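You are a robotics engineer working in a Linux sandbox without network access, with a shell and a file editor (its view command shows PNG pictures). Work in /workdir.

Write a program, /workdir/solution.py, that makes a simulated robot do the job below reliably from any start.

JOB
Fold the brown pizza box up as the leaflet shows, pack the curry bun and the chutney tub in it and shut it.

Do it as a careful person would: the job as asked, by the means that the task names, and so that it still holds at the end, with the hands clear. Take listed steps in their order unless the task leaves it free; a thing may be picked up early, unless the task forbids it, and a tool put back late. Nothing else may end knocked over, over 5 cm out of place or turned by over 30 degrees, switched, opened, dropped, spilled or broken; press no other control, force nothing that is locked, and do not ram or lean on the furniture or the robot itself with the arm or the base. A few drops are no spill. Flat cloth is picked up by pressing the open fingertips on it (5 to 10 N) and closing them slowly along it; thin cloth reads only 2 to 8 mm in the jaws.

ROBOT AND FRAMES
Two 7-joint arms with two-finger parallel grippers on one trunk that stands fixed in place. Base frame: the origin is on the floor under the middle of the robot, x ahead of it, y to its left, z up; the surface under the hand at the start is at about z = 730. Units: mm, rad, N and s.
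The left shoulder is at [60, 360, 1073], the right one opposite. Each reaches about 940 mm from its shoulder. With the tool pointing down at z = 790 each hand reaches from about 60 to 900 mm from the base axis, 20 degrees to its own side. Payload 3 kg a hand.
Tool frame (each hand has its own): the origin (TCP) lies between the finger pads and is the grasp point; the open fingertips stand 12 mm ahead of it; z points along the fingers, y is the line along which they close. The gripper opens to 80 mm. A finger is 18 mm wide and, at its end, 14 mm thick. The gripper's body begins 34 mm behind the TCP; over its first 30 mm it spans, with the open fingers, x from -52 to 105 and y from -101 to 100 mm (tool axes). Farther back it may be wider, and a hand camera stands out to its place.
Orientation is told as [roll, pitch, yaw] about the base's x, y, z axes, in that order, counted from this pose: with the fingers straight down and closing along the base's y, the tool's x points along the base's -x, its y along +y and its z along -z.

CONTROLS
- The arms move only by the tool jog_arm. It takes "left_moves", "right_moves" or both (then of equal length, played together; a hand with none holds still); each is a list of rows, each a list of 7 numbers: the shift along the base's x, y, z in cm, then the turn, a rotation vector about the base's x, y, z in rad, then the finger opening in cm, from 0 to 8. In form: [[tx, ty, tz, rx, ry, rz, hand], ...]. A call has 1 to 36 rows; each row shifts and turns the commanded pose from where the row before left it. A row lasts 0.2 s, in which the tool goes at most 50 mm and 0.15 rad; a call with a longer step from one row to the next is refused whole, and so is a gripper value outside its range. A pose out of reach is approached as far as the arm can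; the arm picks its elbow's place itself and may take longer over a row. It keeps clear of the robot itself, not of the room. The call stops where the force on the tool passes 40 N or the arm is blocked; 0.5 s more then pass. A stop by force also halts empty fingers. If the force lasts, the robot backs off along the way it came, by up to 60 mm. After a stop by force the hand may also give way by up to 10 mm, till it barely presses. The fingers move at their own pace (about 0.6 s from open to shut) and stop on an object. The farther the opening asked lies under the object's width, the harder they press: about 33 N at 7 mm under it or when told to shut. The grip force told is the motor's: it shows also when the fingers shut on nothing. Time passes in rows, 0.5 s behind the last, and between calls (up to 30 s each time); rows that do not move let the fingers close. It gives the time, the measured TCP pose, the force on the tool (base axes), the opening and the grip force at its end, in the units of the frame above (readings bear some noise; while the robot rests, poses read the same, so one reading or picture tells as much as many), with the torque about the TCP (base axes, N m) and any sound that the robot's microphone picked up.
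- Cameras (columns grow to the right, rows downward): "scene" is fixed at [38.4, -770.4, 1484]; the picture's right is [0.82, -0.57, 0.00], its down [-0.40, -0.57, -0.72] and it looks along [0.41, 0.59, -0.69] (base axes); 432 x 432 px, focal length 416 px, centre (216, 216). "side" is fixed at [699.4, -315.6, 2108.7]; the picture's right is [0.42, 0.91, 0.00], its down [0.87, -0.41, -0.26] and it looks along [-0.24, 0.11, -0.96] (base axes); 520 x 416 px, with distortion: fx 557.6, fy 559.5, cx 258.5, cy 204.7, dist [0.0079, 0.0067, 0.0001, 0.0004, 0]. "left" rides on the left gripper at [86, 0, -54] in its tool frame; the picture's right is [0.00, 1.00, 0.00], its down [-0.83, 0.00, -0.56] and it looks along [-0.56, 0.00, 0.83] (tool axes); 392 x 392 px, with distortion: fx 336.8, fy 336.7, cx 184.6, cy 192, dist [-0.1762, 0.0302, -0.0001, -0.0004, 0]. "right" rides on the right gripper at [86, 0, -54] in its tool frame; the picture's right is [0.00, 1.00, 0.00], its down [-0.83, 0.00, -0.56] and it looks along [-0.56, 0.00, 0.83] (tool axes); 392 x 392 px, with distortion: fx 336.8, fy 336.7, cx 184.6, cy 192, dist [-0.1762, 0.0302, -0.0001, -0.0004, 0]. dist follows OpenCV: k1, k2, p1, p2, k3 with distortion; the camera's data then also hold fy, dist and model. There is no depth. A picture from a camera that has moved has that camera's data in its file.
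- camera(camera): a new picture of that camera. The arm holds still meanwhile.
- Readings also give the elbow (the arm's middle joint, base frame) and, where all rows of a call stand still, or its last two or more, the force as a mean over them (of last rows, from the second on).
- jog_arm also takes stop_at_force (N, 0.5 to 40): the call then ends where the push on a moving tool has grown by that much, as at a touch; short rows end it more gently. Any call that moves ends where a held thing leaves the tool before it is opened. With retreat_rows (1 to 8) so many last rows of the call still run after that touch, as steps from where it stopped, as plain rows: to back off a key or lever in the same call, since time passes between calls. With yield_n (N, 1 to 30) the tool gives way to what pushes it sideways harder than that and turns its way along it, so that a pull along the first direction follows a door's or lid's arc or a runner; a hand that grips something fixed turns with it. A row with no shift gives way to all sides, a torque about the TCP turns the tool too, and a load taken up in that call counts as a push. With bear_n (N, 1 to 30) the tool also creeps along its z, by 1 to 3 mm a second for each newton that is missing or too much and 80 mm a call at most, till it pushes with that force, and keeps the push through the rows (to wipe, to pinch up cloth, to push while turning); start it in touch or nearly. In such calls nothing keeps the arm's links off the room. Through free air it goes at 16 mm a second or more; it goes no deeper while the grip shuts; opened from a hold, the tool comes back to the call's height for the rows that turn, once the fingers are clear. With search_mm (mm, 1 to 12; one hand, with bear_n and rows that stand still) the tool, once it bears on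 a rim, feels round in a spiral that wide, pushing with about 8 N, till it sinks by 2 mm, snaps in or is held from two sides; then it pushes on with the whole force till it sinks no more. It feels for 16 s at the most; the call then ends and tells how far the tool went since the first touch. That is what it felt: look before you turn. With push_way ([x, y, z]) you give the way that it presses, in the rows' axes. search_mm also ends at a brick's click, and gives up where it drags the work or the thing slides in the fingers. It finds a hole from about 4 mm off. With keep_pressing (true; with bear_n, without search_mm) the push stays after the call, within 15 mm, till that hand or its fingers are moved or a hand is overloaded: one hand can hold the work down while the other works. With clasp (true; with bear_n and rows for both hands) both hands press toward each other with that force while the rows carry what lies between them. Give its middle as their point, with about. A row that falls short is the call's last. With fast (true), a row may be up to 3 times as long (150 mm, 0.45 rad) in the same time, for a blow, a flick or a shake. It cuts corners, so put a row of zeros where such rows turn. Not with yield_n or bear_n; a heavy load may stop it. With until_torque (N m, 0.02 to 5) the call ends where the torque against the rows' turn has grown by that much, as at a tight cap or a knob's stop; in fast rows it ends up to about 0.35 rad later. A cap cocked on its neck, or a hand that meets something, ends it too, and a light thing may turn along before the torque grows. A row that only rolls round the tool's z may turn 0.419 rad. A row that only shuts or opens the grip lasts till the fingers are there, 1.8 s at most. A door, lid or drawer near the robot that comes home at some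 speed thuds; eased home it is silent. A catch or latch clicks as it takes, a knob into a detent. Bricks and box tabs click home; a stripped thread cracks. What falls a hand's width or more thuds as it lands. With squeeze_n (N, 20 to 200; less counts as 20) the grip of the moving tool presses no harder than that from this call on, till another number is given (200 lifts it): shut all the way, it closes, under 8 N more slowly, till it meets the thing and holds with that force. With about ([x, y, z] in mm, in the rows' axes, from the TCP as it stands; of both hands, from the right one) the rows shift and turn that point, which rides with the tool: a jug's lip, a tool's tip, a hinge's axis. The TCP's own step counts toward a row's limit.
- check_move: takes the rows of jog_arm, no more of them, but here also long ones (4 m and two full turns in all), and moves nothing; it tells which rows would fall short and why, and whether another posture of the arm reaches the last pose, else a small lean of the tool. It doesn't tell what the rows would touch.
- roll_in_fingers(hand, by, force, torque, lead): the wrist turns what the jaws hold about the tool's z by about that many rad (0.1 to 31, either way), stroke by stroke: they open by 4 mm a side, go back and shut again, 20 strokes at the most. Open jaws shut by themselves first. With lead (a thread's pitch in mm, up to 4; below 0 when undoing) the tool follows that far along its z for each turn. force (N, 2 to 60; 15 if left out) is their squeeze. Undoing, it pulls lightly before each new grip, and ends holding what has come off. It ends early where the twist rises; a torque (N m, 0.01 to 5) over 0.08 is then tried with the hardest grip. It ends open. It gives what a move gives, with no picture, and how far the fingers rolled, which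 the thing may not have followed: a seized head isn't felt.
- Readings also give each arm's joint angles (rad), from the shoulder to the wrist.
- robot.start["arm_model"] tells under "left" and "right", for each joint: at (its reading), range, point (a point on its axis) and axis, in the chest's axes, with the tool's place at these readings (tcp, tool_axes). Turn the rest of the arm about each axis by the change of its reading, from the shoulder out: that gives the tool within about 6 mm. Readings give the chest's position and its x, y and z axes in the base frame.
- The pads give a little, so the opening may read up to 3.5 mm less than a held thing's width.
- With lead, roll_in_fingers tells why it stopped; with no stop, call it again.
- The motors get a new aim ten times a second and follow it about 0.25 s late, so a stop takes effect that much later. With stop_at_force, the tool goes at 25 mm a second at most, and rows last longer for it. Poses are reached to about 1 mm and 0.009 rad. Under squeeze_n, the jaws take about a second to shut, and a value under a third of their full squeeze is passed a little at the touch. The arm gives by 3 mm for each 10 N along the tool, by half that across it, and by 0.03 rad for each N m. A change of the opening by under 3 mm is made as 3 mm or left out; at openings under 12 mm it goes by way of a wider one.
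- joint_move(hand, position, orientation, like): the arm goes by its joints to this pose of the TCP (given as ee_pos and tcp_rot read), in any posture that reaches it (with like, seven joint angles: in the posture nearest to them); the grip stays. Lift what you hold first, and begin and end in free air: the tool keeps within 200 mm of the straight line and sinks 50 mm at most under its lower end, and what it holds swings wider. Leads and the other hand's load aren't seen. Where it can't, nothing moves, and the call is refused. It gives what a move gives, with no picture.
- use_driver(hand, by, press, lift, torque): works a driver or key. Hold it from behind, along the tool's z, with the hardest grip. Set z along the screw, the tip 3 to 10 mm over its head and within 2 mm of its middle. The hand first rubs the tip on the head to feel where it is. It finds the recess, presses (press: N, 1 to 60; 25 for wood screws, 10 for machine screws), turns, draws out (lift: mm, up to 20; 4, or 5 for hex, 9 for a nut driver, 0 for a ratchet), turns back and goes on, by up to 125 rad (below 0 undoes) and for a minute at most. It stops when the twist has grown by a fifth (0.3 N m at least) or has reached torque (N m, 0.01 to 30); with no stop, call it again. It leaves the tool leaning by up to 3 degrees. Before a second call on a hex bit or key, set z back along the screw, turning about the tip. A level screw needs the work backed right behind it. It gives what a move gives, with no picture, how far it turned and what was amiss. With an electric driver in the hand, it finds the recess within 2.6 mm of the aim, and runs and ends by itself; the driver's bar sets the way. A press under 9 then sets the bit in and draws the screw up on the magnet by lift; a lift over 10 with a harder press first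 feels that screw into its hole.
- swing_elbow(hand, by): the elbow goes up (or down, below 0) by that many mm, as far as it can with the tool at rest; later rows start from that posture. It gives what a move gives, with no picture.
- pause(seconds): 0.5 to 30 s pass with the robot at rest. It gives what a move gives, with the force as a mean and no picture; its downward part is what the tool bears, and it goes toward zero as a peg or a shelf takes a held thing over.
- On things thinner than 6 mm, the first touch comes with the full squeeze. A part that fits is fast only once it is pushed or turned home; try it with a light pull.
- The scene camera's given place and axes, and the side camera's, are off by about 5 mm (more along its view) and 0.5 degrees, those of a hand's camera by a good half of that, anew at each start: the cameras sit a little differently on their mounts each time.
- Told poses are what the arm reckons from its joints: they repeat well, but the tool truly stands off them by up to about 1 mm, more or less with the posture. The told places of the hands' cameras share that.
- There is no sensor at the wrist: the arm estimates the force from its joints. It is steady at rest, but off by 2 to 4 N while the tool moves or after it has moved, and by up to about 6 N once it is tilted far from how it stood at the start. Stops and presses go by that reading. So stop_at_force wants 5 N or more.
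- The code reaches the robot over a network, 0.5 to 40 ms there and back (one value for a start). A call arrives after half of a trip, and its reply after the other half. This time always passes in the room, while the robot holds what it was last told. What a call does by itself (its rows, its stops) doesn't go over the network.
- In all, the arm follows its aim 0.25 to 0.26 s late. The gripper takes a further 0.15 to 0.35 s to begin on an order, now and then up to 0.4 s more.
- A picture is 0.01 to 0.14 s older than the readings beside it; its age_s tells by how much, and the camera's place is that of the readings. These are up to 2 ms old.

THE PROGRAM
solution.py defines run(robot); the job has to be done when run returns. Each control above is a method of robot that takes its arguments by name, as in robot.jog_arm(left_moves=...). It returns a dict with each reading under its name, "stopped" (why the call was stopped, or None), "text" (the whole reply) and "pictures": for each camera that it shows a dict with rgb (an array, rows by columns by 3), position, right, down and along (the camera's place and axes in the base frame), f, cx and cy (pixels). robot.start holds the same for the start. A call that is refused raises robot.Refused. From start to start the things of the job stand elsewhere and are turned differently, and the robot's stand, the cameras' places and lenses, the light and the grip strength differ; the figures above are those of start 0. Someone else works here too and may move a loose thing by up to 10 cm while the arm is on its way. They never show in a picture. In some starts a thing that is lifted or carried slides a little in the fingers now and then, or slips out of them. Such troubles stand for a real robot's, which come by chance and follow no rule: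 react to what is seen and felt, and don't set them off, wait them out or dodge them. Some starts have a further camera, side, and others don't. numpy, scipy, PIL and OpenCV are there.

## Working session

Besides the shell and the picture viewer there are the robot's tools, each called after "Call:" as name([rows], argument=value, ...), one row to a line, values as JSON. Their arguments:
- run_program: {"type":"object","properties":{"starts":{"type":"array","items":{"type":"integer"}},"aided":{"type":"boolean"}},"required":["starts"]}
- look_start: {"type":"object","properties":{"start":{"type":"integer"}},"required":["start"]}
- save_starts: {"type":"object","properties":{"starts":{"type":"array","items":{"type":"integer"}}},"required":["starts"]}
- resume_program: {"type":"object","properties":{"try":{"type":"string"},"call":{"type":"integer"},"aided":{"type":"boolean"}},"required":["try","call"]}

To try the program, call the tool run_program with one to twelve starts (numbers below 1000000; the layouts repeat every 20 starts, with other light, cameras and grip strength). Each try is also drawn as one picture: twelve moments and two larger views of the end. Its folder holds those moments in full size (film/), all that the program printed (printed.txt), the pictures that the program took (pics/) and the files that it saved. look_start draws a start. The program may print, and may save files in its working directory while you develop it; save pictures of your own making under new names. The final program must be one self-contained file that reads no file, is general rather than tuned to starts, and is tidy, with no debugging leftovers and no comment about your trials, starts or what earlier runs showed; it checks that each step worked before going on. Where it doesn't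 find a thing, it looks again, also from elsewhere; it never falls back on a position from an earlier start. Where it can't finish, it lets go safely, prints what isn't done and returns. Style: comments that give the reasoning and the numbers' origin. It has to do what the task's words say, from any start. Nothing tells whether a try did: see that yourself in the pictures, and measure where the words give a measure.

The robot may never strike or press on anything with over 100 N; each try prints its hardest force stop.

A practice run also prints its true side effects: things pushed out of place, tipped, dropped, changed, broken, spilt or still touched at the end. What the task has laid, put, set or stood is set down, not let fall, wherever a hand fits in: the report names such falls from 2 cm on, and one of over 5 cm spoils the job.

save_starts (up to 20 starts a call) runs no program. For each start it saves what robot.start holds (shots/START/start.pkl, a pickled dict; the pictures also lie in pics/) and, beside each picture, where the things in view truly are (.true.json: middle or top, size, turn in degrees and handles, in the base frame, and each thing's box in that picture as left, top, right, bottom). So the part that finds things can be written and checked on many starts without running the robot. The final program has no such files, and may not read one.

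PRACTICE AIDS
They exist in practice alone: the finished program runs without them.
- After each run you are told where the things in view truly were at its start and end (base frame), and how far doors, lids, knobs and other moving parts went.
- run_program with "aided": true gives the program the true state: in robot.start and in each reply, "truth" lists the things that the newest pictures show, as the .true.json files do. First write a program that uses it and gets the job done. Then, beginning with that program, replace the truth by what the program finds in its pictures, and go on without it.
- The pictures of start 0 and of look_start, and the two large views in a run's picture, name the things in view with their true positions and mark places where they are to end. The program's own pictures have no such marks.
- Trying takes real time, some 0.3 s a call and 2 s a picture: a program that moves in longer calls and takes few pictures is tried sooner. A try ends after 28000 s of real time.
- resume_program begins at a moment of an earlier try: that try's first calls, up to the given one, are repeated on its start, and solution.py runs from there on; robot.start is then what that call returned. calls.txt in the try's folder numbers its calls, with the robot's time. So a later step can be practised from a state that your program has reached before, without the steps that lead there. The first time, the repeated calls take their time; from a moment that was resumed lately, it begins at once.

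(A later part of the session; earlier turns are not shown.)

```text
truly, parts that move: brown pizza box left back ear turns from 90 (shut) to 0 (open) degrees: 0 at the start, 0 to 162.3 on the way, 91.8 at the end; brown pizza box left side turns from 90 (shut) to 0 (open) degrees: 0 at the start, 0 to 116.5 on the way, 89.2 at the end; brown pizza box back wall turns from 90 (shut) to 0 (open) degrees: -0 at the start, -0.4 to 90.8 on the way, 88.2 at the end; brown pizza box left lid wing turns from 90 (shut) to 0 (open) degrees: 0 at the start, 0 to 159.7 on the way, 90.4 at the end; brown pizza box left front ear turns from 90 (shut) to 0 (open) degrees: -0 at the start, -0 to 124.4 on the way, 89.5 at the end; brown pizza box lid turns from 90 (shut) to 0 (open) degrees: 0 at the start, -0.7 to 92.5 on the way, 92.5 at the end; brown pizza box front wall turns from 90 (shut) to 0 (open) degrees: -0 at the start, -0.1 to 97.7 on the way, 89.4 at the end; brown pizza box right back ear turns from 90 (shut) to 0 (open) degrees: 0 at the start, 0 to 162.3 on the way, 90.9 at the end
Could not lock the inner wall: the two walls do not come together
The box is folded, packed and shut.

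start 79: the program ran to its end; ended at 746 s after 372 calls; force stops 0; side effects: none; picture: runs/096_start79/film.png
truly, at the start (base frame, mm): brown pizza box middle [424.0, -155.0, 731.0], turned -152.0 degrees; curry bun middle [518.0, 104.0, 757.0], turned -110.0 degrees; brown pizza box inside top [425.0, -157.0, 733.0], turned -152.0 degrees; chutney tub middle [414.0, 142.0, 756.0], turned -110.0 degrees; brown pizza box lid middle [529.0, -350.0, 731.0], turned to 0.0 degrees (shut 90.0, open 0.0); brown pizza box back wall middle [478.0, -255.0, 731.0], turned to -0.0 degrees (shut 90.0, open 0.0); brown pizza box left lid wing middle [617.0, -305.0, 731.0], turned to 0.0 degrees (shut 90.0, open 0.0); brown pizza box left back ear middle [573.0, -203.0, 731.0], turned to 0.0 degrees (shut 90.0, open 0.0); brown pizza box right lid wing middle [444.0, -399.0, 731.0], turned to 0.0 degrees (shut 90.0, open 0.0); brown pizza box lid flap middle [578.0, -441.0, 731.0], turned to 0.0 degrees (shut 90.0, open 0.0); brown pizza box right back ear middle [383.0, -305.0, 731.0], turned to 0.0 degrees (shut 90.0, open 0.0); pizza box leaflet middle [762.0, -167.0, 863.0], turned -89.0 degrees; brown pizza box left side middle [519.0, -104.0, 731.0], turned to 0.0 degrees (shut 90.0, open 0.0); brown pizza box right side middle [329.0, -207.0, 731.0], turned to 0.0 degrees (shut 90.0, open 0.0); serving board middle [480.0, 118.0, 736.0], turned -110.0 degrees; brown pizza box front wall middle [370.0, -55.0, 731.0], turned to -0.0 degrees (shut 90.0, open 0.0)
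truly, at the end (base frame, mm): brown pizza box middle [400.0, -107.0, 731.0], turned -180.0 degrees; curry bun middle [377.0, -113.0, 748.0], turned -180.0 degrees; brown pizza box inside top [400.0, -109.0, 733.0], turned -180.0 degrees; chutney tub middle [441.0, -113.0, 747.0], turned -110.0 degrees; brown pizza box wall top middle [400.0, -19.0, 775.0], turned to 79.5 degrees (shut 90.0, open 0.0); brown pizza box front wall middle [400.0, -16.0, 753.0], turned to 89.4 degrees (shut 90.0, open 0.0); brown pizza box inner wall middle [400.0, -23.0, 755.0], turned to 99.4 degrees (shut 90.0, open 0.0); brown pizza box lid flap middle [400.0, -27.0, 757.0], turned to 87.2 degrees (shut 90.0, open 0.0); brown pizza box back wall middle [401.0, -200.0, 753.0], turned to 87.7 degrees (shut 90.0, open 0.0); brown pizza box right front ear middle [340.0, -19.0, 753.0], turned to 89.5 degrees (shut 90.0, open 0.0); brown pizza box left front ear middle [459.0, -19.0, 753.0], turned to 89.5 degrees (shut 90.0, open 0.0); brown pizza box right back ear middle [339.0, -196.0, 753.0], turned to 90.8 degrees (shut 90.0, open 0.0); brown pizza box left back ear middle [463.0, -195.0, 753.0], turned to 91.2 degrees (shut 90.0, open 0.0); brown pizza box lid middle [400.0, -114.0, 774.0], turned to 92.4 degrees (shut 90.0, open 0.0); serving board middle [480.0, 118.0, 736.0], turned -110.0 degrees; brown pizza box right lid wing middle [320.0, -112.0, 758.0], turned to 95.7 degrees (shut 90.0, open 0.0)
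truly, parts that move: brown pizza box lid turns from 90 (shut) to 0 (open) degrees: 0 at the start, -1.1 to 92.4 on the way, 92.4 at the end; brown pizza box back wall turns from 90 (shut) to 0 (open) degrees: -0 at the start, -0.4 to 90.8 on the way, 87.7 at the end; brown pizza box left lid wing turns from 90 (shut) to 0 (open) degrees: 0 at the start, 0 to 163.4 on the way, 90.2 at the end; brown pizza box left back ear turns from 90 (shut) to 0 (open) degrees: 0 at the start, 0 to 161.4 on the way, 91.2 at the end; brown pizza box right lid wing turns from 90 (shut) to 0 (open) degrees: 0 at the start, 0 to 159.8 on the way, 95.7 at the end; brown pizza box lid flap turns from 90 (shut) to 0 (open) degrees: 0 at the start, 0 to 139.3 on the way, 87.2 at the end; brown pizza box right back ear turns from 90 (shut) to 0 (open) degrees: 0 at the start, 0 to 165.3 on the way, 90.8 at the end; brown pizza box left side turns from 90 (shut) to 0 (open) degrees: 0 at the start, 0 to 116.3 on the way, 89.1 at the end
The box is folded, packed and shut.
```

```bash
cd /workdir; ls; mkdir -p tmp/src_bak8 && cp src/*.py tmp/src_bak8/; wc -l src/*.py; cat mk; cat lg; cat sm
```

```text
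dev
lg
mk
pics
pv
runs
shots
sm
solution.py
src
start0
tmp
   58 src/a_head.py
  117 src/b_box.py
  255 src/c_sight.py
   60 src/c_things.py
  173 src/d_hands.py
  719 src/e_job.py
 1382 total
#!/usr/bin/env python3
"""mk final | mk [trust=1] [until=word] [tries=n] [run=057_start4 after=word] [extra=file]"""
import sys, glob, pickle, base64, os
os.chdir('/workdir')
src = ''.join(open(f).read() for f in sorted(glob.glob('src/*.py')))
if sys.argv[1:] != ['final']:
    o = dict(a.split('=') for a in sys.argv[1:])
    src += open('dev/wrap.py').read() + f"TRUST = {o.get('trust', 0)}; UNTIL = {o.get('until', '').replace('_', ' ')!r}; TRIES = {o.get('tries', 0)}\n"
    if 'run' in o:
        d = sorted(glob.glob(f"runs/{o['run']}*"))[0]; f, = glob.glob(f"{d}/state_*{o['after']}*.pkl"); b = open(f, 'rb').read()
        print('resume', d[5:], 'call', pickle.loads(b)['n'])
        src += f'STATE = _pickle.loads(_b64.b64decode({base64.b64encode(b)!r}))\n'
    else: src += 'STATE = None\n'
    src += open('dev/devjob.py').read()
    if 'extra' in o: src += open(o['extra']).read()
open('solution.py', 'w').write(src); compile(src, 'solution.py', 'exec')
#!/bin/bash
# lg run [pattern]: the log without picture lines and without the resting other hand
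d=/workdir/runs/$1; [ -d $d ] || d=$(ls -d /workdir/runs/$1* | tail -1); grep -v " cam " $d/log.txt | grep -E "${2:-.}" | cut -c1-${3:-200}; grep -A12 Traceback $d/printed.txt; true
#!/bin/bash
# sm run [regex]: one short line a step
for d in $(ls -d /workdir/runs/$1*); do echo "--- $(basename $d)"; /workdir/lg $(basename $d) "^==|@@|!!|STOP|SHORT|REFUSED|click|thud${2:+|$2}" 400 | sed -E 's/stopped in //; s/the force on the tool passed its limit at/F/; s/\(the readings.*//; s/ [LR]\([-0-9. ]+\) F\([-0-9 ]+\)//g; s/short by.*//; s/ elbows.*//; s/ g80.[0-9]\/[0-9.]+N//; s/hand out of reach, approached as far as the arm can//; s/ 73[12] / /g; s/\/0>/>/g' | cut -c1-${3:-100} | tr '\n' ';' | sed 's/;==/\n==/g'; echo; done
```

```bash
cd /workdir; cat src/a_head.py src/b_box.py src/c_sight.py
```

```text
import math

import cv2
import numpy as np
from scipy.optimize import least_squares
from scipy.spatial.transform import Rotation

TABLE_Z = 730.0        # told by the task
TIP_AHEAD = 12.0       # the fingertips stand this far ahead of the TCP
OPEN = 80.0            # widest opening of the jaws
NARROW = 14.0          # fingers that are shut tight jar the arm when they are pushed sideways
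FINGER_THICK = 14.0    # along the closing line
FINGER_WIDE = 18.0     # across it
LEFT, RIGHT = 'left', 'right'
OTHER = {LEFT: RIGHT, RIGHT: LEFT}
LOST = 'left the tool'  # words of the stop for a lost load


class Failed(Exception):
    """A step did not come off."""


def cos_sin(degrees):
    return math.cos(math.radians(degrees)), math.sin(math.radians(degrees))


def turn_x(degrees):
    c, s = cos_sin(degrees)
    return np.array([[1, 0, 0], [0, c, -s], [0, s, c]])


def turn_y(degrees):
    c, s = cos_sin(degrees)
    return np.array([[c, 0, s], [0, 1, 0], [-s, 0, c]])


def turn_z(degrees):
    c, s = cos_sin(degrees)
    return np.array([[c, -s, 0], [s, c, 0], [0, 0, 1]])


def vec(*numbers):
    return np.array(numbers, float)


def unit(vectors):
    return vectors / np.linalg.norm(vectors, axis=-1, keepdims=True)


# Tool axes with the fingers straight down. Turned by a quarter, with its camera toward its own
# shoulder's side, a hand takes only 52 mm of room toward the other one, and its jaws close along u.
DOWN = np.diag([-1.0, 1.0, -1.0])
ACROSS = {LEFT: turn_z(-90) @ DOWN, RIGHT: turn_z(90) @ DOWN}


def leaning(hand, degrees):
    """The hand across, with its wrist tipped away from the other arm."""
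    return turn_x(degrees if hand == RIGHT else -degrees) @ ACROSS[hand]


# --------------------------------------------------------------------------------------- the box
# Box frame: the origin is on the table under the middle of the base, v points to the front wall,
# u to the side that is farther from the robot, w up. Sizes are measured on the flat blank.

CARD = 3.0                      # thickness; the creases turn about the middle of it
BASE_U, BASE_V = 86.4, 91.6     # creases round the base
SIDE_V, SIDE_DEEP = 88.0, 43.4  # half length and depth of a side; the ears hang on its ends
TOP_V, FRONT_EDGE_V = 134.7, 183.0      # crease of the wall top; free edge of the inner wall
LID_V, FLAP_V = -134.6, -307.5  # creases at the two ends of the lid
WING_U, WING_DEEP = 81.8, 35.2
SHOULDER_V, SHOULDER_DEEP, SHOULDER_SLANT = -161.0, 30.8, 0.55     # where a finger meets a wing's slanted edge
FLAP_DEEP = 34.7
WALL_TOP = 46.6                 # height of the folded front wall
FAR, NEAR = 1, -1               # sign of u
FRONT, BACK = 1, -1             # sign of v
# Angles with the inner wall locked; after it has sprung out again; never bent over; with the front wall pushed down.
LOCKED = {'front wall': 90, 'wall top': 82, 'inner wall': 98, ('side', FAR): 88, ('side', NEAR): 88,
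          ('ear', FAR, FRONT): 90, ('ear', NEAR, FRONT): 90}
UNLOCKED = [dict(zip(LOCKED, angles)) for angles in (
    (46, 47, 54, 72, 72, 73, 73), (46, 14, 0, 68, 68, 65, 65), (18, 14, 0, 68, 68, 55, 55))]


class Panel:
    """A flat convex piece of the blank. Its first two corners lie on the crease to its parent."""

    def __init__(self, parent, corners):
        self.parent = parent
        corners = np.array(corners, float)
        edges = np.roll(corners, -1, axis=0) - corners
        normals = unit(edges) @ [[0, -1], [1, 0]]
        normals *= np.sign((corners[0] - corners.mean(axis=0)) @ normals[0])
        self.corners, self.normals, self.limits = corners, normals, (corners * normals).sum(axis=1)
        self.pivot = vec(*corners[0], CARD / 2)
        self.axis = np.cross([*-normals[0], 0], [0, 0, 1])
        spots = [(corner + edge * part, normal)
                 for corner, edge, normal, length in zip(corners, edges, normals, np.linalg.norm(edges, axis=1))
                 for part in np.arange(2.5, length - 2, 3) / length]
        self.rim, self.outward = (np.array(column) for column in zip(*spots))


def _panels():
    def strip(u0, v0, u1, v1):
        return [(-u0, v0), (u0, v0), (u1, v1), (-u1, v1)]

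    panels = {'base': Panel(None, strip(BASE_U, -BASE_V, BASE_U, BASE_V)),
              'front wall': Panel('base', strip(87.8, BASE_V, 87.8, TOP_V)),
              'wall top': Panel('front wall', strip(85.5, TOP_V, 85.5, 141.6)),
              'inner wall': Panel('wall top', strip(84.3, 141.6, 81.4, FRONT_EDGE_V)),
              'back wall': Panel('base', strip(87.8, -BASE_V, 87.8, LID_V)),
              'lid': Panel('back wall', strip(82.4, LID_V, 82.4, FLAP_V)),
              'flap': Panel('lid', strip(77.2, FLAP_V, 65.2, FLAP_V - FLAP_DEEP))}
    side, wing = BASE_U + SIDE_DEEP, WING_U + WING_DEEP
    for sign in (FAR, NEAR):
        def mirrored(*corners):
            return [(sign * u, v) for u, v in corners]

        panels['side', sign] = Panel('base', mirrored(
            (BASE_U, -SIDE_V), (BASE_U, SIDE_V), (side, SIDE_V), (side, -SIDE_V)))
        panels['tab', sign] = Panel('inner wall', mirrored(
            (32, FRONT_EDGE_V), (64, FRONT_EDGE_V), (63, 185.9), (33, 185.9)))
        panels['wing', sign] = Panel('lid', mirrored(
            (WING_U, -301.6), (WING_U, -139.8), (94.5, -144.9), (105, -156), (wing, -178), (wing, -287.2)))
        for end, tip in ((FRONT, 144.7), (BACK, 138.6)):
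            panels['ear', sign, end] = Panel(('side', sign), mirrored(
                (89.3, end * SIDE_V), (127.8, end * SIDE_V), (127.8, end * (tip - 20)), (117.8, end * tip),
                (89.3, end * tip)))
    return panels


PANELS = _panels()


class Box:
    """Where the box lies ('x', 'y', 'yaw') and how far each panel is folded up, in degrees."""

    PLACE = ('x', 'y', 'yaw')

    def __init__(self, values=()):
        self.values = {**dict.fromkeys((*self.PLACE, *PANELS), 0.0), **dict(values)}

    def __getitem__(self, name):
        return self.values[name]

    def but(self, changes):
        return Box({**self.values, **dict(changes)})

    @property
    def place(self):
        return vec(*(self[name] for name in self.PLACE))

    def frames(self):
        """For each panel the turn and shift that take it from the flat blank to the base frame."""
        frames = {'base': (turn_z(self['yaw']), vec(self['x'], self['y'], TABLE_Z))}
        for name, panel in PANELS.items():
            if panel.parent:
                turn, shift = frames[panel.parent]
                fold = cv2.Rodrigues(panel.axis * math.radians(self[name]))[0]
                frames[name] = turn @ fold, shift + turn @ (panel.pivot - fold @ panel.pivot)
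        return frames

    def faces(self, eye):
        """For each panel: its frame, the eye in that frame and the height of the face seen from there."""
        for name, (turn, shift) in self.frames().items():
            own_eye = turn.T @ (eye - shift)
            yield name, turn, shift, own_eye, CARD * (own_eye[2] > CARD / 2)

    def covers(self, eye, rays):
        """Which of the rays meet a face of the card."""
        hit = np.zeros(len(rays), bool)
        for name, turn, _, own_eye, height in self.faces(eye):
            own_rays = rays @ turn
            reach = (height - own_eye[2]) / (own_rays[:, 2] + 1e-12)
            spots = own_eye[:2] + reach[:, None] * own_rays[:, :2]
            hit |= (reach > 0) & (spots @ PANELS[name].normals.T <= PANELS[name].limits).all(axis=1)
        return hit


# ---------------------------------------------------------------------------------------- seeing

class Camera:
    """What is learnt about a hand camera: its colour cast and how far it sits off its told place."""

    MOUNT_ERROR = vec(3, 3, 3, 0.005, 0.005, 0.005)     # mm and rad: a good half of 5 mm and 0.5 degrees

    def __init__(self):
        self.gains = None
        self.offset = np.zeros(6)

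    def balance(self, rgb):
        """The table is grey and fills most of the first picture: make it so."""
        rgb = np.asarray(rgb, np.float32)
        if self.gains is None:
            top = rgb.max(axis=2)
            pale = rgb[(top > 60) & (top < 240) & (rgb.min(axis=2) > 0.72 * top)]
            self.gains = np.median(pale[:, 1:2] / pale, axis=0)
        return rgb * self.gains


def hand_blocks(opening, own):
    """Blocks in the tool frame (low and high corner) that enclose a hand, with a few mm to spare."""
    blocks = [((-13, opening / 2 - 4, -15), (13, opening / 2 + 19, 16)),
              ((-15, opening / 2 - 4, -45), (15, opening / 2 + 32, -15))]
    blocks += [((x0, -y1, z0), (x1, -y0, z1)) for (x0, y0, z0), (x1, y1, z1) in blocks]
    return blocks if own else blocks + [((-55, -105, -110), (110, 105, -30)), ((-110, -110, -400), (110, 110, -110))]


def card_coloured(rgb):
    """Card has 30 to 40 levels less blue than green (40 % less in the shade) and 20 % less green than red. Table and
    leaflet are paler, even in a shadow that the card tints; the board and the floor are redder."""
    red, green, blue = np.moveaxis(rgb, -1, 0)
    return (green - blue > np.minimum(0.25 * green + 4, 23)) & (green > 0.66 * red) & (green < 1.05 * red)


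class Picture:
    """A hand camera's picture, with the places of both hands at that moment."""

    def __init__(self, camera, data, hands):
        self.camera = camera
        self.rgb = camera.balance(data['rgb'])
        self.yellow = self.rgb[..., 1] - self.rgb[..., 2]
        self.told_eye = vec(*data['position'])
        self.told_axes = np.column_stack([data['right'], data['down'], data['along']])
        self.focal, self.centre = vec(data['f'], data['fy']), vec(data['cx'], data['cy']) - 0.5
        self.lens = vec(*data['dist'])
        self.hands = hands      # (TCP, tool axes, blocks) of each

    def view(self):
        offset = self.camera.offset
        return self.told_eye + self.told_axes @ offset[:3], self.told_axes @ cv2.Rodrigues(offset[3:])[0]

    def project(self, points):
        """Columns and rows of points; far off the picture for those that are out of view."""
        eye, axes = self.view()
        x, y, z = np.moveaxis((points - eye) @ axes, -1, 0)
        ahead = np.hypot(x, y) < 1.1 * z
        x, y = x / np.where(ahead, z, np.inf), y / np.where(ahead, z, np.inf)
        k1, k2, p1, p2, k3 = self.lens
        r2 = x * x + y * y
        scale = 1 + r2 * (k1 + r2 * (k2 + r2 * k3))
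        bent = np.stack([x * scale + 2 * p1 * x * y + p2 * (r2 + 2 * x * x),
                         y * scale + 2 * p2 * x * y + p1 * (r2 + 2 * y * y)], axis=-1)
        return np.where(ahead[..., None], self.centre + self.focal * bent, -1e3)

    def rays(self, pixels):
        matrix = np.array([[self.focal[0], 0, self.centre[0]], [0, self.focal[1], self.centre[1]], [0, 0, 1]])
        flat = cv2.undistortPoints(np.asarray(pixels, float).reshape(-1, 1, 2), matrix, self.lens)[:, 0]
        return unit(np.column_stack([flat, np.ones(len(flat))]) @ self.view()[1].T)

    def hidden(self, rays):
        """Which of the rays meet a hand."""
        hit = np.zeros(rays.shape[:-1], bool)
        for tcp, tool, blocks in self.hands:
            eye, own_rays = tool.T @ (self.view()[0] - tcp), rays @ tool + 1e-12
            for low, high in blocks:
                a, b = (low - eye) / own_rays, (high - eye) / own_rays
                hit |= np.maximum(np.minimum(a, b).max(axis=-1), 0) < np.maximum(a, b).min(axis=-1)
        return hit

    def within(self, pixels, margin=1):
        return ((pixels > margin) & (pixels < np.array(self.yellow.shape[::-1]) - 1 - margin)).all(axis=-1)

    def grid(self, step=4):
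        """Rays through a grid of pixels that no hand hides, and whether each shows card."""
        rows, columns = np.mgrid[step // 2:self.rgb.shape[0]:step, step // 2:self.rgb.shape[1]:step].reshape(2, -1)
        rays = self.rays(np.column_stack([columns, rows]))
        clear = ~self.hidden(rays)
        return rays[clear], card_coloured(self.rgb[rows, columns])[clear]


def sample(image, pixels):
    return cv2.remap(image, pixels.astype(np.float32), None, cv2.INTER_LINEAR, borderMode=cv2.BORDER_REPLICATE)


class Outline:
    """The points of a box's rim that stand out against the background in one picture, each matched
    with the place nearby where the card's colour really ends."""

    def __init__(self, box, picture, reach):
        self.picture = picture
        eye = picture.view()[0]
        owners, own_points, along, outward = [], [], [], []
        for index, (name, turn, shift, own_eye, height) in enumerate(box.faces(eye)):
            panel = PANELS[name]
            owners.append(np.full(len(panel.rim), index))
            own_points.append(np.column_stack([panel.rim, np.full(len(panel.rim), height)]))
            outward.append(panel.outward @ turn[:, :2].T)
            along.append(np.cross(outward[-1], turn[:, 2]))
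        self.owners, self.own_points, along, outward = map(np.concatenate, (owners, own_points, along, outward))

        points = self.points(box)
        pixels, rays = picture.project(points), unit(points - eye)
        aside = unit(np.cross(rays, along))
        aside *= np.sign((aside * outward).sum(axis=1, keepdims=True))
        pixel, gap = 1 / picture.focal[0], 5 / np.linalg.norm(points - eye, axis=1, keepdims=True)
        keep = picture.within(pixels, 4) & box.covers(eye, rays - 3 * pixel * aside)
        for angle in (pixel, gap / 2, gap, 5 * pixel):      # slits under 5 mm show no background
            keep &= ~box.covers(eye, rays + angle * aside)
        keep &= ~picture.hidden(rays)
        self.owners, self.own_points, pixels = self.owners[keep], self.own_points[keep], pixels[keep]
        self.normals = unit((picture.project(points + along)[keep] - pixels) @ [[0, -1], [1, 0]])
        self.normals *= np.sign((self.normals * (picture.project(points + aside)[keep] - pixels)).sum(axis=1, keepdims=True))
        self.targets, self.found = self._match(pixels, reach) if keep.any() else (pixels, np.zeros(0, bool))

    def _match(self, pixels, reach):
        """The steepest fall of yellow along each normal, within reach pixels."""
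        steps = np.arange(-reach - 3, reach + 3.1, 0.5)
        profile = sample(self.picture.yellow, pixels[:, None] + steps[:, None] * self.normals[:, None])
        fall = cv2.filter2D(profile, -1, np.array([[1, 2, 2, 1.5, 0, -1.5, -2, -2, -1]]) / 6.5)
        best = 6 + np.argmax(fall[:, 6:-6] * (1 - 0.3 * (steps[6:-6] / reach) ** 2), axis=1)
        before, peak, after = (fall[np.arange(len(best)), best + i] for i in (-1, 0, 1))
        fine = np.clip(0.25 * (after - before) / np.maximum(2 * peak - before - after, 1e-3), -0.5, 0.5)
        targets = pixels + (steps[best] + fine)[:, None] * self.normals
        inside = sample(self.picture.rgb, (targets - 2.5 * self.normals)[:, None])[:, 0]
        return targets, card_coloured(inside) & (peak > 0.3 * (inside[:, 1] - inside[:, 2])) & (peak > 6)

    def points(self, box):
        turns, shifts = map(np.array, zip(*box.frames().values()))
        return np.einsum('nij,nj->ni', turns[self.owners], self.own_points) + shifts[self.owners]

    def misses(self, box):
        """How many pixels the matched points lie off the rim of this box."""
        return ((self.picture.project(self.points(box)) - self.targets) * self.normals).sum(axis=1)[self.found]


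def fit_box(box, pictures, loose, cameras=(), reaches=(16, 8, 4, 3)):
    """Fits the values named in loose (name: how far it may be off) and the given cameras' offsets to the
    pictures. Returns the box and the share of its rim that then lies on an edge."""
    names = list(loose)
    guess = np.concatenate([[box[name] for name in names], np.zeros(6 * len(cameras))])
    spread = np.concatenate([[loose[name] for name in names], *[Camera.MOUNT_ERROR] * len(cameras)])
    values = np.concatenate([guess[:len(names)], *[camera.offset for camera in cameras]])

    def take(values):
        for camera, offset in zip(cameras, values[len(names):].reshape(-1, 6)):
            camera.offset = offset.copy()
        return box.but(zip(names, values))

    for reach in reaches:
        outlines = [Outline(take(values), picture, reach) for picture in pictures]

        def errors(values):
            # Neighbouring points err alike, so each counts less than its own 0.3 pixel would suggest.
            trial = take(values)
            misses = np.concatenate([outline.misses(trial) for outline in outlines])
            return np.concatenate([misses / (1 + (4 * misses / reach) ** 2) ** 0.4, (values - guess) / spread])

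        values = least_squares(errors, values, x_scale=spread, max_nfev=12).x
    box = take(values)
    on_edge = sum((np.abs(outline.misses(box)) < 2).sum() for outline in outlines)
    return box, on_edge / max(sum(len(outline.found) for outline in outlines), 100)


def agreement(box, grids):
    """Pixels of card that this box would cover, less those of background that it would."""
    return sum((2 * card[box.covers(eye, rays)] - 1).sum() for eye, rays, card in grids)


def sweep(box, pictures, choices):
    """Each choice lists changes to the box. Makes, choice by choice, the one that agrees best with the
    pictures; of equally good ones the smallest."""
    grids = [(picture.view()[0], *picture.grid()) for picture in pictures]
    for changes in choices:
        box = box.but(max(changes, key=lambda change: agreement(box.but(change), grids)
                          - 0.1 * sum(abs(value - box[name]) for name, value in change.items())))
    return box


class TopView:
    """Several pictures laid out on the table's plane: rows run along x, columns along y."""

    CELL = 2.0
    CORNER = vec(100, -800)
    SHAPE = (400, 700)

    def __init__(self, pictures, height=0.0):
        self.places = self.CORNER + self.CELL * np.moveaxis(np.indices(self.SHAPE), 0, -1)
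        points = np.dstack([self.places, np.full(self.SHAPE, TABLE_Z + height)])
        self.rgb, self.contrast = np.zeros((*self.SHAPE, 3), np.float32), np.zeros(self.SHAPE, np.float32)
        nearest = np.full(self.SHAPE, np.inf)
        for picture in pictures:
            rays, pixels = points - picture.view()[0], picture.project(points)
            distance = np.linalg.norm(rays, axis=-1)
            better = picture.within(pixels, 3) & (distance < nearest)
            better[better] = ~picture.hidden(rays[better])
            nearest[better] = distance[better]
            self.rgb[better] = sample(picture.rgb, pixels)[better]
            # Change of brightness across 3 pixels, as a share of it: the same in light and shade.
            grey = np.log(cv2.GaussianBlur(picture.rgb[..., 1], (0, 0), 1.0) + 25)
            self.contrast[better] = sample(cv2.morphologyEx(grey, cv2.MORPH_GRADIENT, np.ones((3, 3))), pixels)[better]
        self.seen = np.isfinite(nearest)

    def footprint(self, box):
        """Cells under the box."""
        mask = np.zeros(self.SHAPE, np.uint8)
        for name, (turn, shift) in box.frames().items():
            corners = PANELS[name].corners @ turn[:2, :2].T + shift[:2]
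            cv2.fillConvexPoly(mask, np.rint((corners - self.CORNER) / self.CELL).astype(np.int32)[:, ::-1], 1)
        return mask

    def find_box(self, box):
        """The place where the box, folded as given, covers most card and has least round it."""
        card = np.where(card_coloured(self.rgb), 1, -1).astype(np.float32) * self.seen
        half = 190      # cells: the blank reaches 350 mm from the middle of its base
        card = cv2.copyMakeBorder(card, half, half, half, half, cv2.BORDER_CONSTANT, value=0)
        x, y = self.CORNER + self.CELL * half

        def best_at(yaw):
            inner = self.footprint(box.but({'x': x, 'y': y, 'yaw': yaw}))[:2 * half + 1, :2 * half + 1]
            pattern = 2.0 * inner - cv2.dilate(inner, np.ones((21, 21)))
            _, score, _, (column, row) = cv2.minMaxLoc(cv2.matchTemplate(card, pattern.astype(np.float32), cv2.TM_CCORR))
            return score, *self.places[row, column], yaw

        rough = max(map(best_at, range(-180, 180, 6)))[3]
        return box.but(zip(Box.PLACE, max(map(best_at, range(rough - 4, rough + 5)))[1:]))

    def table_edge(self):
        """The x at which the grey table begins."""
        grey = self.seen & (self.rgb.min(axis=2) > 0.75 * self.rgb.max(axis=2)) & (self.rgb[..., 1] > 60)
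        table = (grey | card_coloured(self.rgb)).sum(axis=1) > 0.6 * self.seen.sum(axis=1)
        deep = np.convolve(table, np.ones(30), 'valid') == 30
        return self.places[np.argmax(deep), 0, 0]

    def clutter(self, box):
        """Places on the table that show a sharp edge other than the box's, or the board's red; shadows do neither.
        The board's rim may overhang the blank."""
        other = (self.contrast > 0.16) & ~cv2.dilate(self.footprint(box), np.ones((9, 9))).astype(bool)
        other |= self.rgb[..., 0] > 1.4 * self.rgb[..., 1] + 4
        other &= self.places[..., 0] > self.table_edge() + 12
        _, labels, stats, _ = cv2.connectedComponentsWithStats(other.astype(np.uint8))
        return self.places[other & (stats[labels, cv2.CC_STAT_AREA] > 15)]
```

```bash
cd /workdir; cat src/c_things.py src/d_hands.py
```

```text
# ------------------------------------------------------------------------------- the bun and the tub

def bun_coloured(rgb):
    """The crust has hardly any blue; board and card have over half as much as green, the floor little green."""
    red, green, blue = np.moveaxis(rgb, -1, 0)
    return (blue < 0.47 * green) & (green > 0.52 * red) & (green < 0.92 * red) & (green > 30)


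def lid_coloured(rgb):
    red, green, blue = np.moveaxis(rgb, -1, 0)
    return (green > 1.15 * red + 5) & (green > 1.12 * blue + 5)


class Thing:
    """A thing to pack. Its coloured part is close to an ellipsoid with the given half axes (the first one
    the longest), whose middle stands that high over the thing's foot. grip is the opening that holds it."""

    def __init__(self, name, coloured, half_axes, middle, grip):
        self.name, self.coloured, self.half_axes, self.middle, self.grip = name, coloured, vec(*half_axes), middle, grip

    def find(self, picture):
        """Foot (x, y, height over the table) and yaw of the patch that has the thing's shape, or None."""
        mask = self.coloured(cv2.GaussianBlur(picture.rgb, (0, 0), 1.0)).astype(np.uint8)
        mask = cv2.morphologyEx(mask, cv2.MORPH_OPEN, np.ones((3, 3)))
        fits = []
        for contour in cv2.findContours(mask, cv2.RETR_EXTERNAL, cv2.CHAIN_APPROX_NONE)[0]:
            if cv2.contourArea(contour) > 250:
                # Glare bites notches out of the patch: only points on its hull are on the true outline.
                hull, pixels = cv2.convexHull(contour), contour[:, 0].astype(float)
                pixels = pixels[[cv2.pointPolygonTest(hull, tuple(pixel), True) < 1.5 for pixel in pixels]]
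                rays = picture.rays(pixels)
                own = picture.within(pixels, 2) & ~picture.hidden(rays)
                if own.sum() > 0.6 * cv2.arcLength(hull, True) / 1.1:
                    fits.append(self._fit(picture.view()[0], rays[own]))
        fits = [(miss, place) for miss, place in fits if miss < 0.03 and -25 < place[2] < 40]
        return min(fits, key=lambda fit: fit[0])[1] if fits else None

    def _fit(self, eye, rays):
        """Squeezed so that the ellipsoid is a ball of radius 1, each ray of the outline grazes it."""
        def misses(place):
            squeeze = turn_z(place[3]) / self.half_axes
            to_middle = (place[:3] + (0, 0, TABLE_Z + self.middle) - eye) @ squeeze
            return np.linalg.norm(np.cross(unit(rays @ squeeze), to_middle), axis=1) - 1

        spots = eye[:2] + rays[:, :2] * (TABLE_Z + self.middle - eye[2]) / np.minimum(rays[:, 2:], -0.1)
        longest = np.linalg.eigh(np.cov(spots.T))[1][:, 1]
        guess = vec(*spots.mean(axis=0), 0, math.degrees(math.atan2(longest[1], longest[0])))
        # Started from zero, the search takes small first steps and does not leap to the eye, where all rays graze.
        fit = least_squares(lambda by: misses(guess + by), np.zeros(4), x_scale=4, loss='cauchy', f_scale=0.03,
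                            max_nfev=40)
        return np.median(np.abs(fit.fun)), guess + fit.x


BOARD = 12.0        # thickness of the serving board
# Squeezed to 47.3 mm the bun pushes back with under 2 N, far from the 7 N that dent it. The tub is 43 mm
# across under its lid.
BUN = Thing('curry bun', bun_coloured, (50.5, 26, 15), 15, grip=47.3)
TUB = Thing('chutney tub', lid_coloured, (23.5, 23.5, 4), 27, grip=41)


# ---------------------------------------------------------------------------------------- moving

class Hands:
    """Moves the hands. Places are those of the fingertips' middle, in the frame last set."""

    # Joint angles. With the elbows swung out the hands can work 100 mm apart, else only 200.
    POSTURE = {LEFT: vec(-0.68, 0.28, 1.32, 2.34, -0.4, 0.78, -0.65),
               RIGHT: vec(1.3, -0.88, -1.4, 2.55, -1.02, 1.1, -0.95)}
    FULL_SWING, HALF_SWING, LEAST_SWING = 245, 175, 70      # of the right elbow: in that posture, and for more distance
    ELBOW_ARM = 290         # radius of the elbow's swing
    SHOULDER = {LEFT: vec(60, 360), RIGHT: vec(60, -360)}
    REACH = 795             # from the shoulder, level, with the fingers down on the table
    ROWS_A_CALL = 36
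    ROW_TURN = 0.13        # rad, under the 0.15 allowed

    def __init__(self, robot):
        self.robot = robot
        self.reading = robot.start
        self.aim = {hand: self.pose(hand) for hand in (LEFT, RIGHT)}
        self.grip = {LEFT: OPEN, RIGHT: OPEN}
        self.swing = self.FULL_SWING
        self.clicks = 0
        self.set_frame(0, 0, 0)

    def set_frame(self, x, y, yaw):
        self.origin, self.axes = vec(x, y, TABLE_Z), turn_z(yaw)

    def pose(self, hand):
        """Measured TCP and tool axes in the base frame."""
        turn = Rotation.from_euler('xyz', self.reading[hand + '_tcp_rot']).as_matrix()
        return vec(*self.reading[hand + '_ee_pos']), turn @ DOWN

    def _tip_of(self, tcp, tool):
        return self.axes.T @ (tcp + TIP_AHEAD * tool[:, 2] - self.origin)

    def tip(self, hand):
        return self._tip_of(*self.pose(hand))

    def aimed_tip(self, hand):
        return self._tip_of(*self.aim[hand])

    def aimed_tool(self, hand):
        return self.axes.T @ self.aim[hand][1]

    def force(self, hand):
        return self.axes.T @ vec(*self.reading[hand + '_contact_force'])

    def opening(self, hand):
        return self.reading[hand + '_opening']

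    def grip_force(self, hand):
        return self.reading[hand + '_grip_force']

    def reachable(self, hand, tip, easy=False):
        """The nearest place at that height which the arm reaches with the fingers down; if easy, without drawing its
        elbow in. The higher the hand, the sooner the arm meets the body."""
        away = (self.origin + self.axes @ vec(*tip))[:2] - self.SHOULDER[hand]
        distance = np.linalg.norm(away)
        least = np.interp(tip[2], (10, 45, 75, 170), (290, 335, 340, 345) if easy else (245, 277, 305, 320))
        return vec(*tip) + self.axes.T @ vec(*unit(away), 0) * (np.clip(distance, least, self.REACH) - distance)

    def _placed(self, tip, tool):
        tool = self.axes @ tool
        return self.origin + self.axes @ vec(*tip) - TIP_AHEAD * tool[:, 2], tool

    def _rows(self, hand, stops, tool, grip, step, least=1):
        """Rows through the stops: each a place, or a pair of a place and tool axes. grip may be one for each."""
        tool = self.aimed_tool(hand) if tool is None else tool
        grip = self.grip[hand] if grip is None else grip
        rows, (tcp, axes) = [], self.aim[hand]
        for stop, opening in zip(stops, np.broadcast_to(grip, len(stops))):
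            to_tcp, to_axes = self._placed(*stop) if len(stop) == 2 else self._placed(stop, tool)
            shift, turn = to_tcp - tcp, Rotation.from_matrix(to_axes @ axes.T).as_rotvec()
            count = max(least, math.ceil(np.linalg.norm(shift) / step), math.ceil(np.linalg.norm(turn) / self.ROW_TURN))
            rows += [[float(n) for n in (*shift / count / 10, *turn / count, opening / 10)]] * count
            tcp, axes = to_tcp, to_axes
        return rows

    def _play(self, rows, **options):
        length = max(map(len, rows.values()))
        rows = {hand: own + [[0.0] * 6 + own[-1][6:]] * (length - len(own)) for hand, own in rows.items()}
        for first in range(0, length, self.ROWS_A_CALL):
            part = {hand: own[first:first + self.ROWS_A_CALL] for hand, own in rows.items()}
            self.reading = self.robot.jog_arm(**{hand + '_moves': own for hand, own in part.items()}, **options)
            self.clicks += self.reading['text'].count('click')
            for hand, own in part.items():
                tcp, axes = self.aim[hand]
                for row in own:
                    tcp, axes = tcp + 10 * vec(*row[:3]), Rotation.from_rotvec(row[3:6]).as_matrix() @ axes
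                self.aim[hand], self.grip[hand] = (tcp, axes), 10 * own[-1][6]
            short = [f'{key}: {text}' for key, text in self.reading.items() if 'out of reach' in key]
            if self.reading['stopped'] or short and max(map(self._off_aim, part)) > 6:
                self.aim = {hand: self.pose(hand) for hand in self.aim}
                raise Failed(self.reading['stopped'] or short[0])

    def _off_aim(self, hand):
        """How many mm the hand stands off its aim, at the TCP or 100 mm from it."""
        (tcp, axes), (aimed_tcp, aimed_axes) = self.pose(hand), self.aim[hand]
        return max(np.linalg.norm(tcp - aimed_tcp), 100 * np.abs(axes - aimed_axes).max())

    def go(self, hand, *stops, tool=None, grip=None, step=40, **options):
        """Through the stops, at most step mm a row."""
        self._play({hand: self._rows(hand, stops, tool, grip, step)}, **options)

    def fly(self, hand, *stops, **options):
        """A move that ends in free air. The arm settles about 1 mm off its aim; taking the measured
        pose as the aim makes the next move correct that."""
        self.go(hand, *stops, **options)
        self.aim[hand] = self.pose(hand)

    def fly_together(self, stops, grip=OPEN, step=40, **options):
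        """Each hand to its stop, in step with the other, so that they keep their distance on the way."""
        count = max(len(self._rows(hand, [stop], None, grip, step)) for hand, stop in stops.items())
        self._play({hand: self._rows(hand, [stop], None, grip, step, count) for hand, stop in stops.items()}, **options)
        self.aim.update({hand: self.pose(hand) for hand in stops})

    def shift(self, hand, *by, **options):
        self.go(hand, self.aimed_tip(hand) + by, **options)

    def jaws(self, hand, grip, rows=3, **options):
        """A light touch that ends while the jaws move stops the call as a lost load; they go on regardless."""
        try:
            self.go(hand, *[self.aimed_tip(hand)] * rows, grip=grip, **options)
        except Failed as trouble:
            if LOST not in str(trouble):
                raise

    def press(self, hand, force, enough=lambda: False):
        """From a light touch, bears down till the hand pushes with that force. Gives the force reached."""
        for _ in range(4):
            missing = force - self.force(hand)[2]
            if missing > 2 and not enough():
                self.shift(hand, 0, 0, -missing / 3.3, step=2)      # the arm gives 3 mm or more for 10 N
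        return self.force(hand)[2]

    def touch_down(self, hand):
        """Lowers the hand slowly till it meets something; gives the fingertips' height there."""
        try:
            self.shift(hand, 0, 0, -4 - self.tip(hand)[2], step=2.5, stop_at_force=6)
        except Failed:
            pass
        return self.tip(hand)[2]

    def wait(self, seconds):
        self.reading = self.robot.pause(seconds=seconds)

    def extra_swing(self):
        """How much farther than wanted the right elbow stands out of the upright plane through shoulder and hand. It
        drifts outward with the moves, and the arm draws it in when the hand comes close to the body."""
        x, y = unit(self.pose(RIGHT)[0][:2] - self.SHOULDER[RIGHT])
        return (vec(*self.reading['right_elbow'][:2]) - self.SHOULDER[RIGHT]) @ (y, -x) - self.swing

    def limit_swing(self):
        """A wall may stand on the right, little beyond the full swing."""
        if self.extra_swing() > 10:
            rise = math.sqrt(max(self.ELBOW_ARM ** 2 - (self.swing + self.extra_swing()) ** 2, 100 ** 2))
            self.reading = self.robot.swing_elbow(hand=RIGHT, by=math.sqrt(self.ELBOW_ARM ** 2 - self.swing ** 2) - rise)
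            self.aim[RIGHT] = self.pose(RIGHT)

    def take_posture(self, hand, tip, tool):
        """In stages, so that the hand does not swing wide on the way."""
        tcp, axes = self._placed(tip, tool)
        angles = Rotation.from_matrix(axes @ DOWN.T).as_euler('xyz')
        joints = vec(*self.reading[hand + '_joint angles'])
        stages = math.ceil(np.abs(self.POSTURE[hand] - joints).max() / 0.6)
        for like in np.linspace(joints, self.POSTURE[hand], stages + 1)[1:]:
            self.reading = self.robot.joint_move(hand=hand, position=tcp.tolist(), orientation=angles.tolist(),
                                                 like=like.tolist())
            self.aim[hand] = self.pose(hand)
            if self.reading['stopped']:
                raise Failed(self.reading['stopped'])
```

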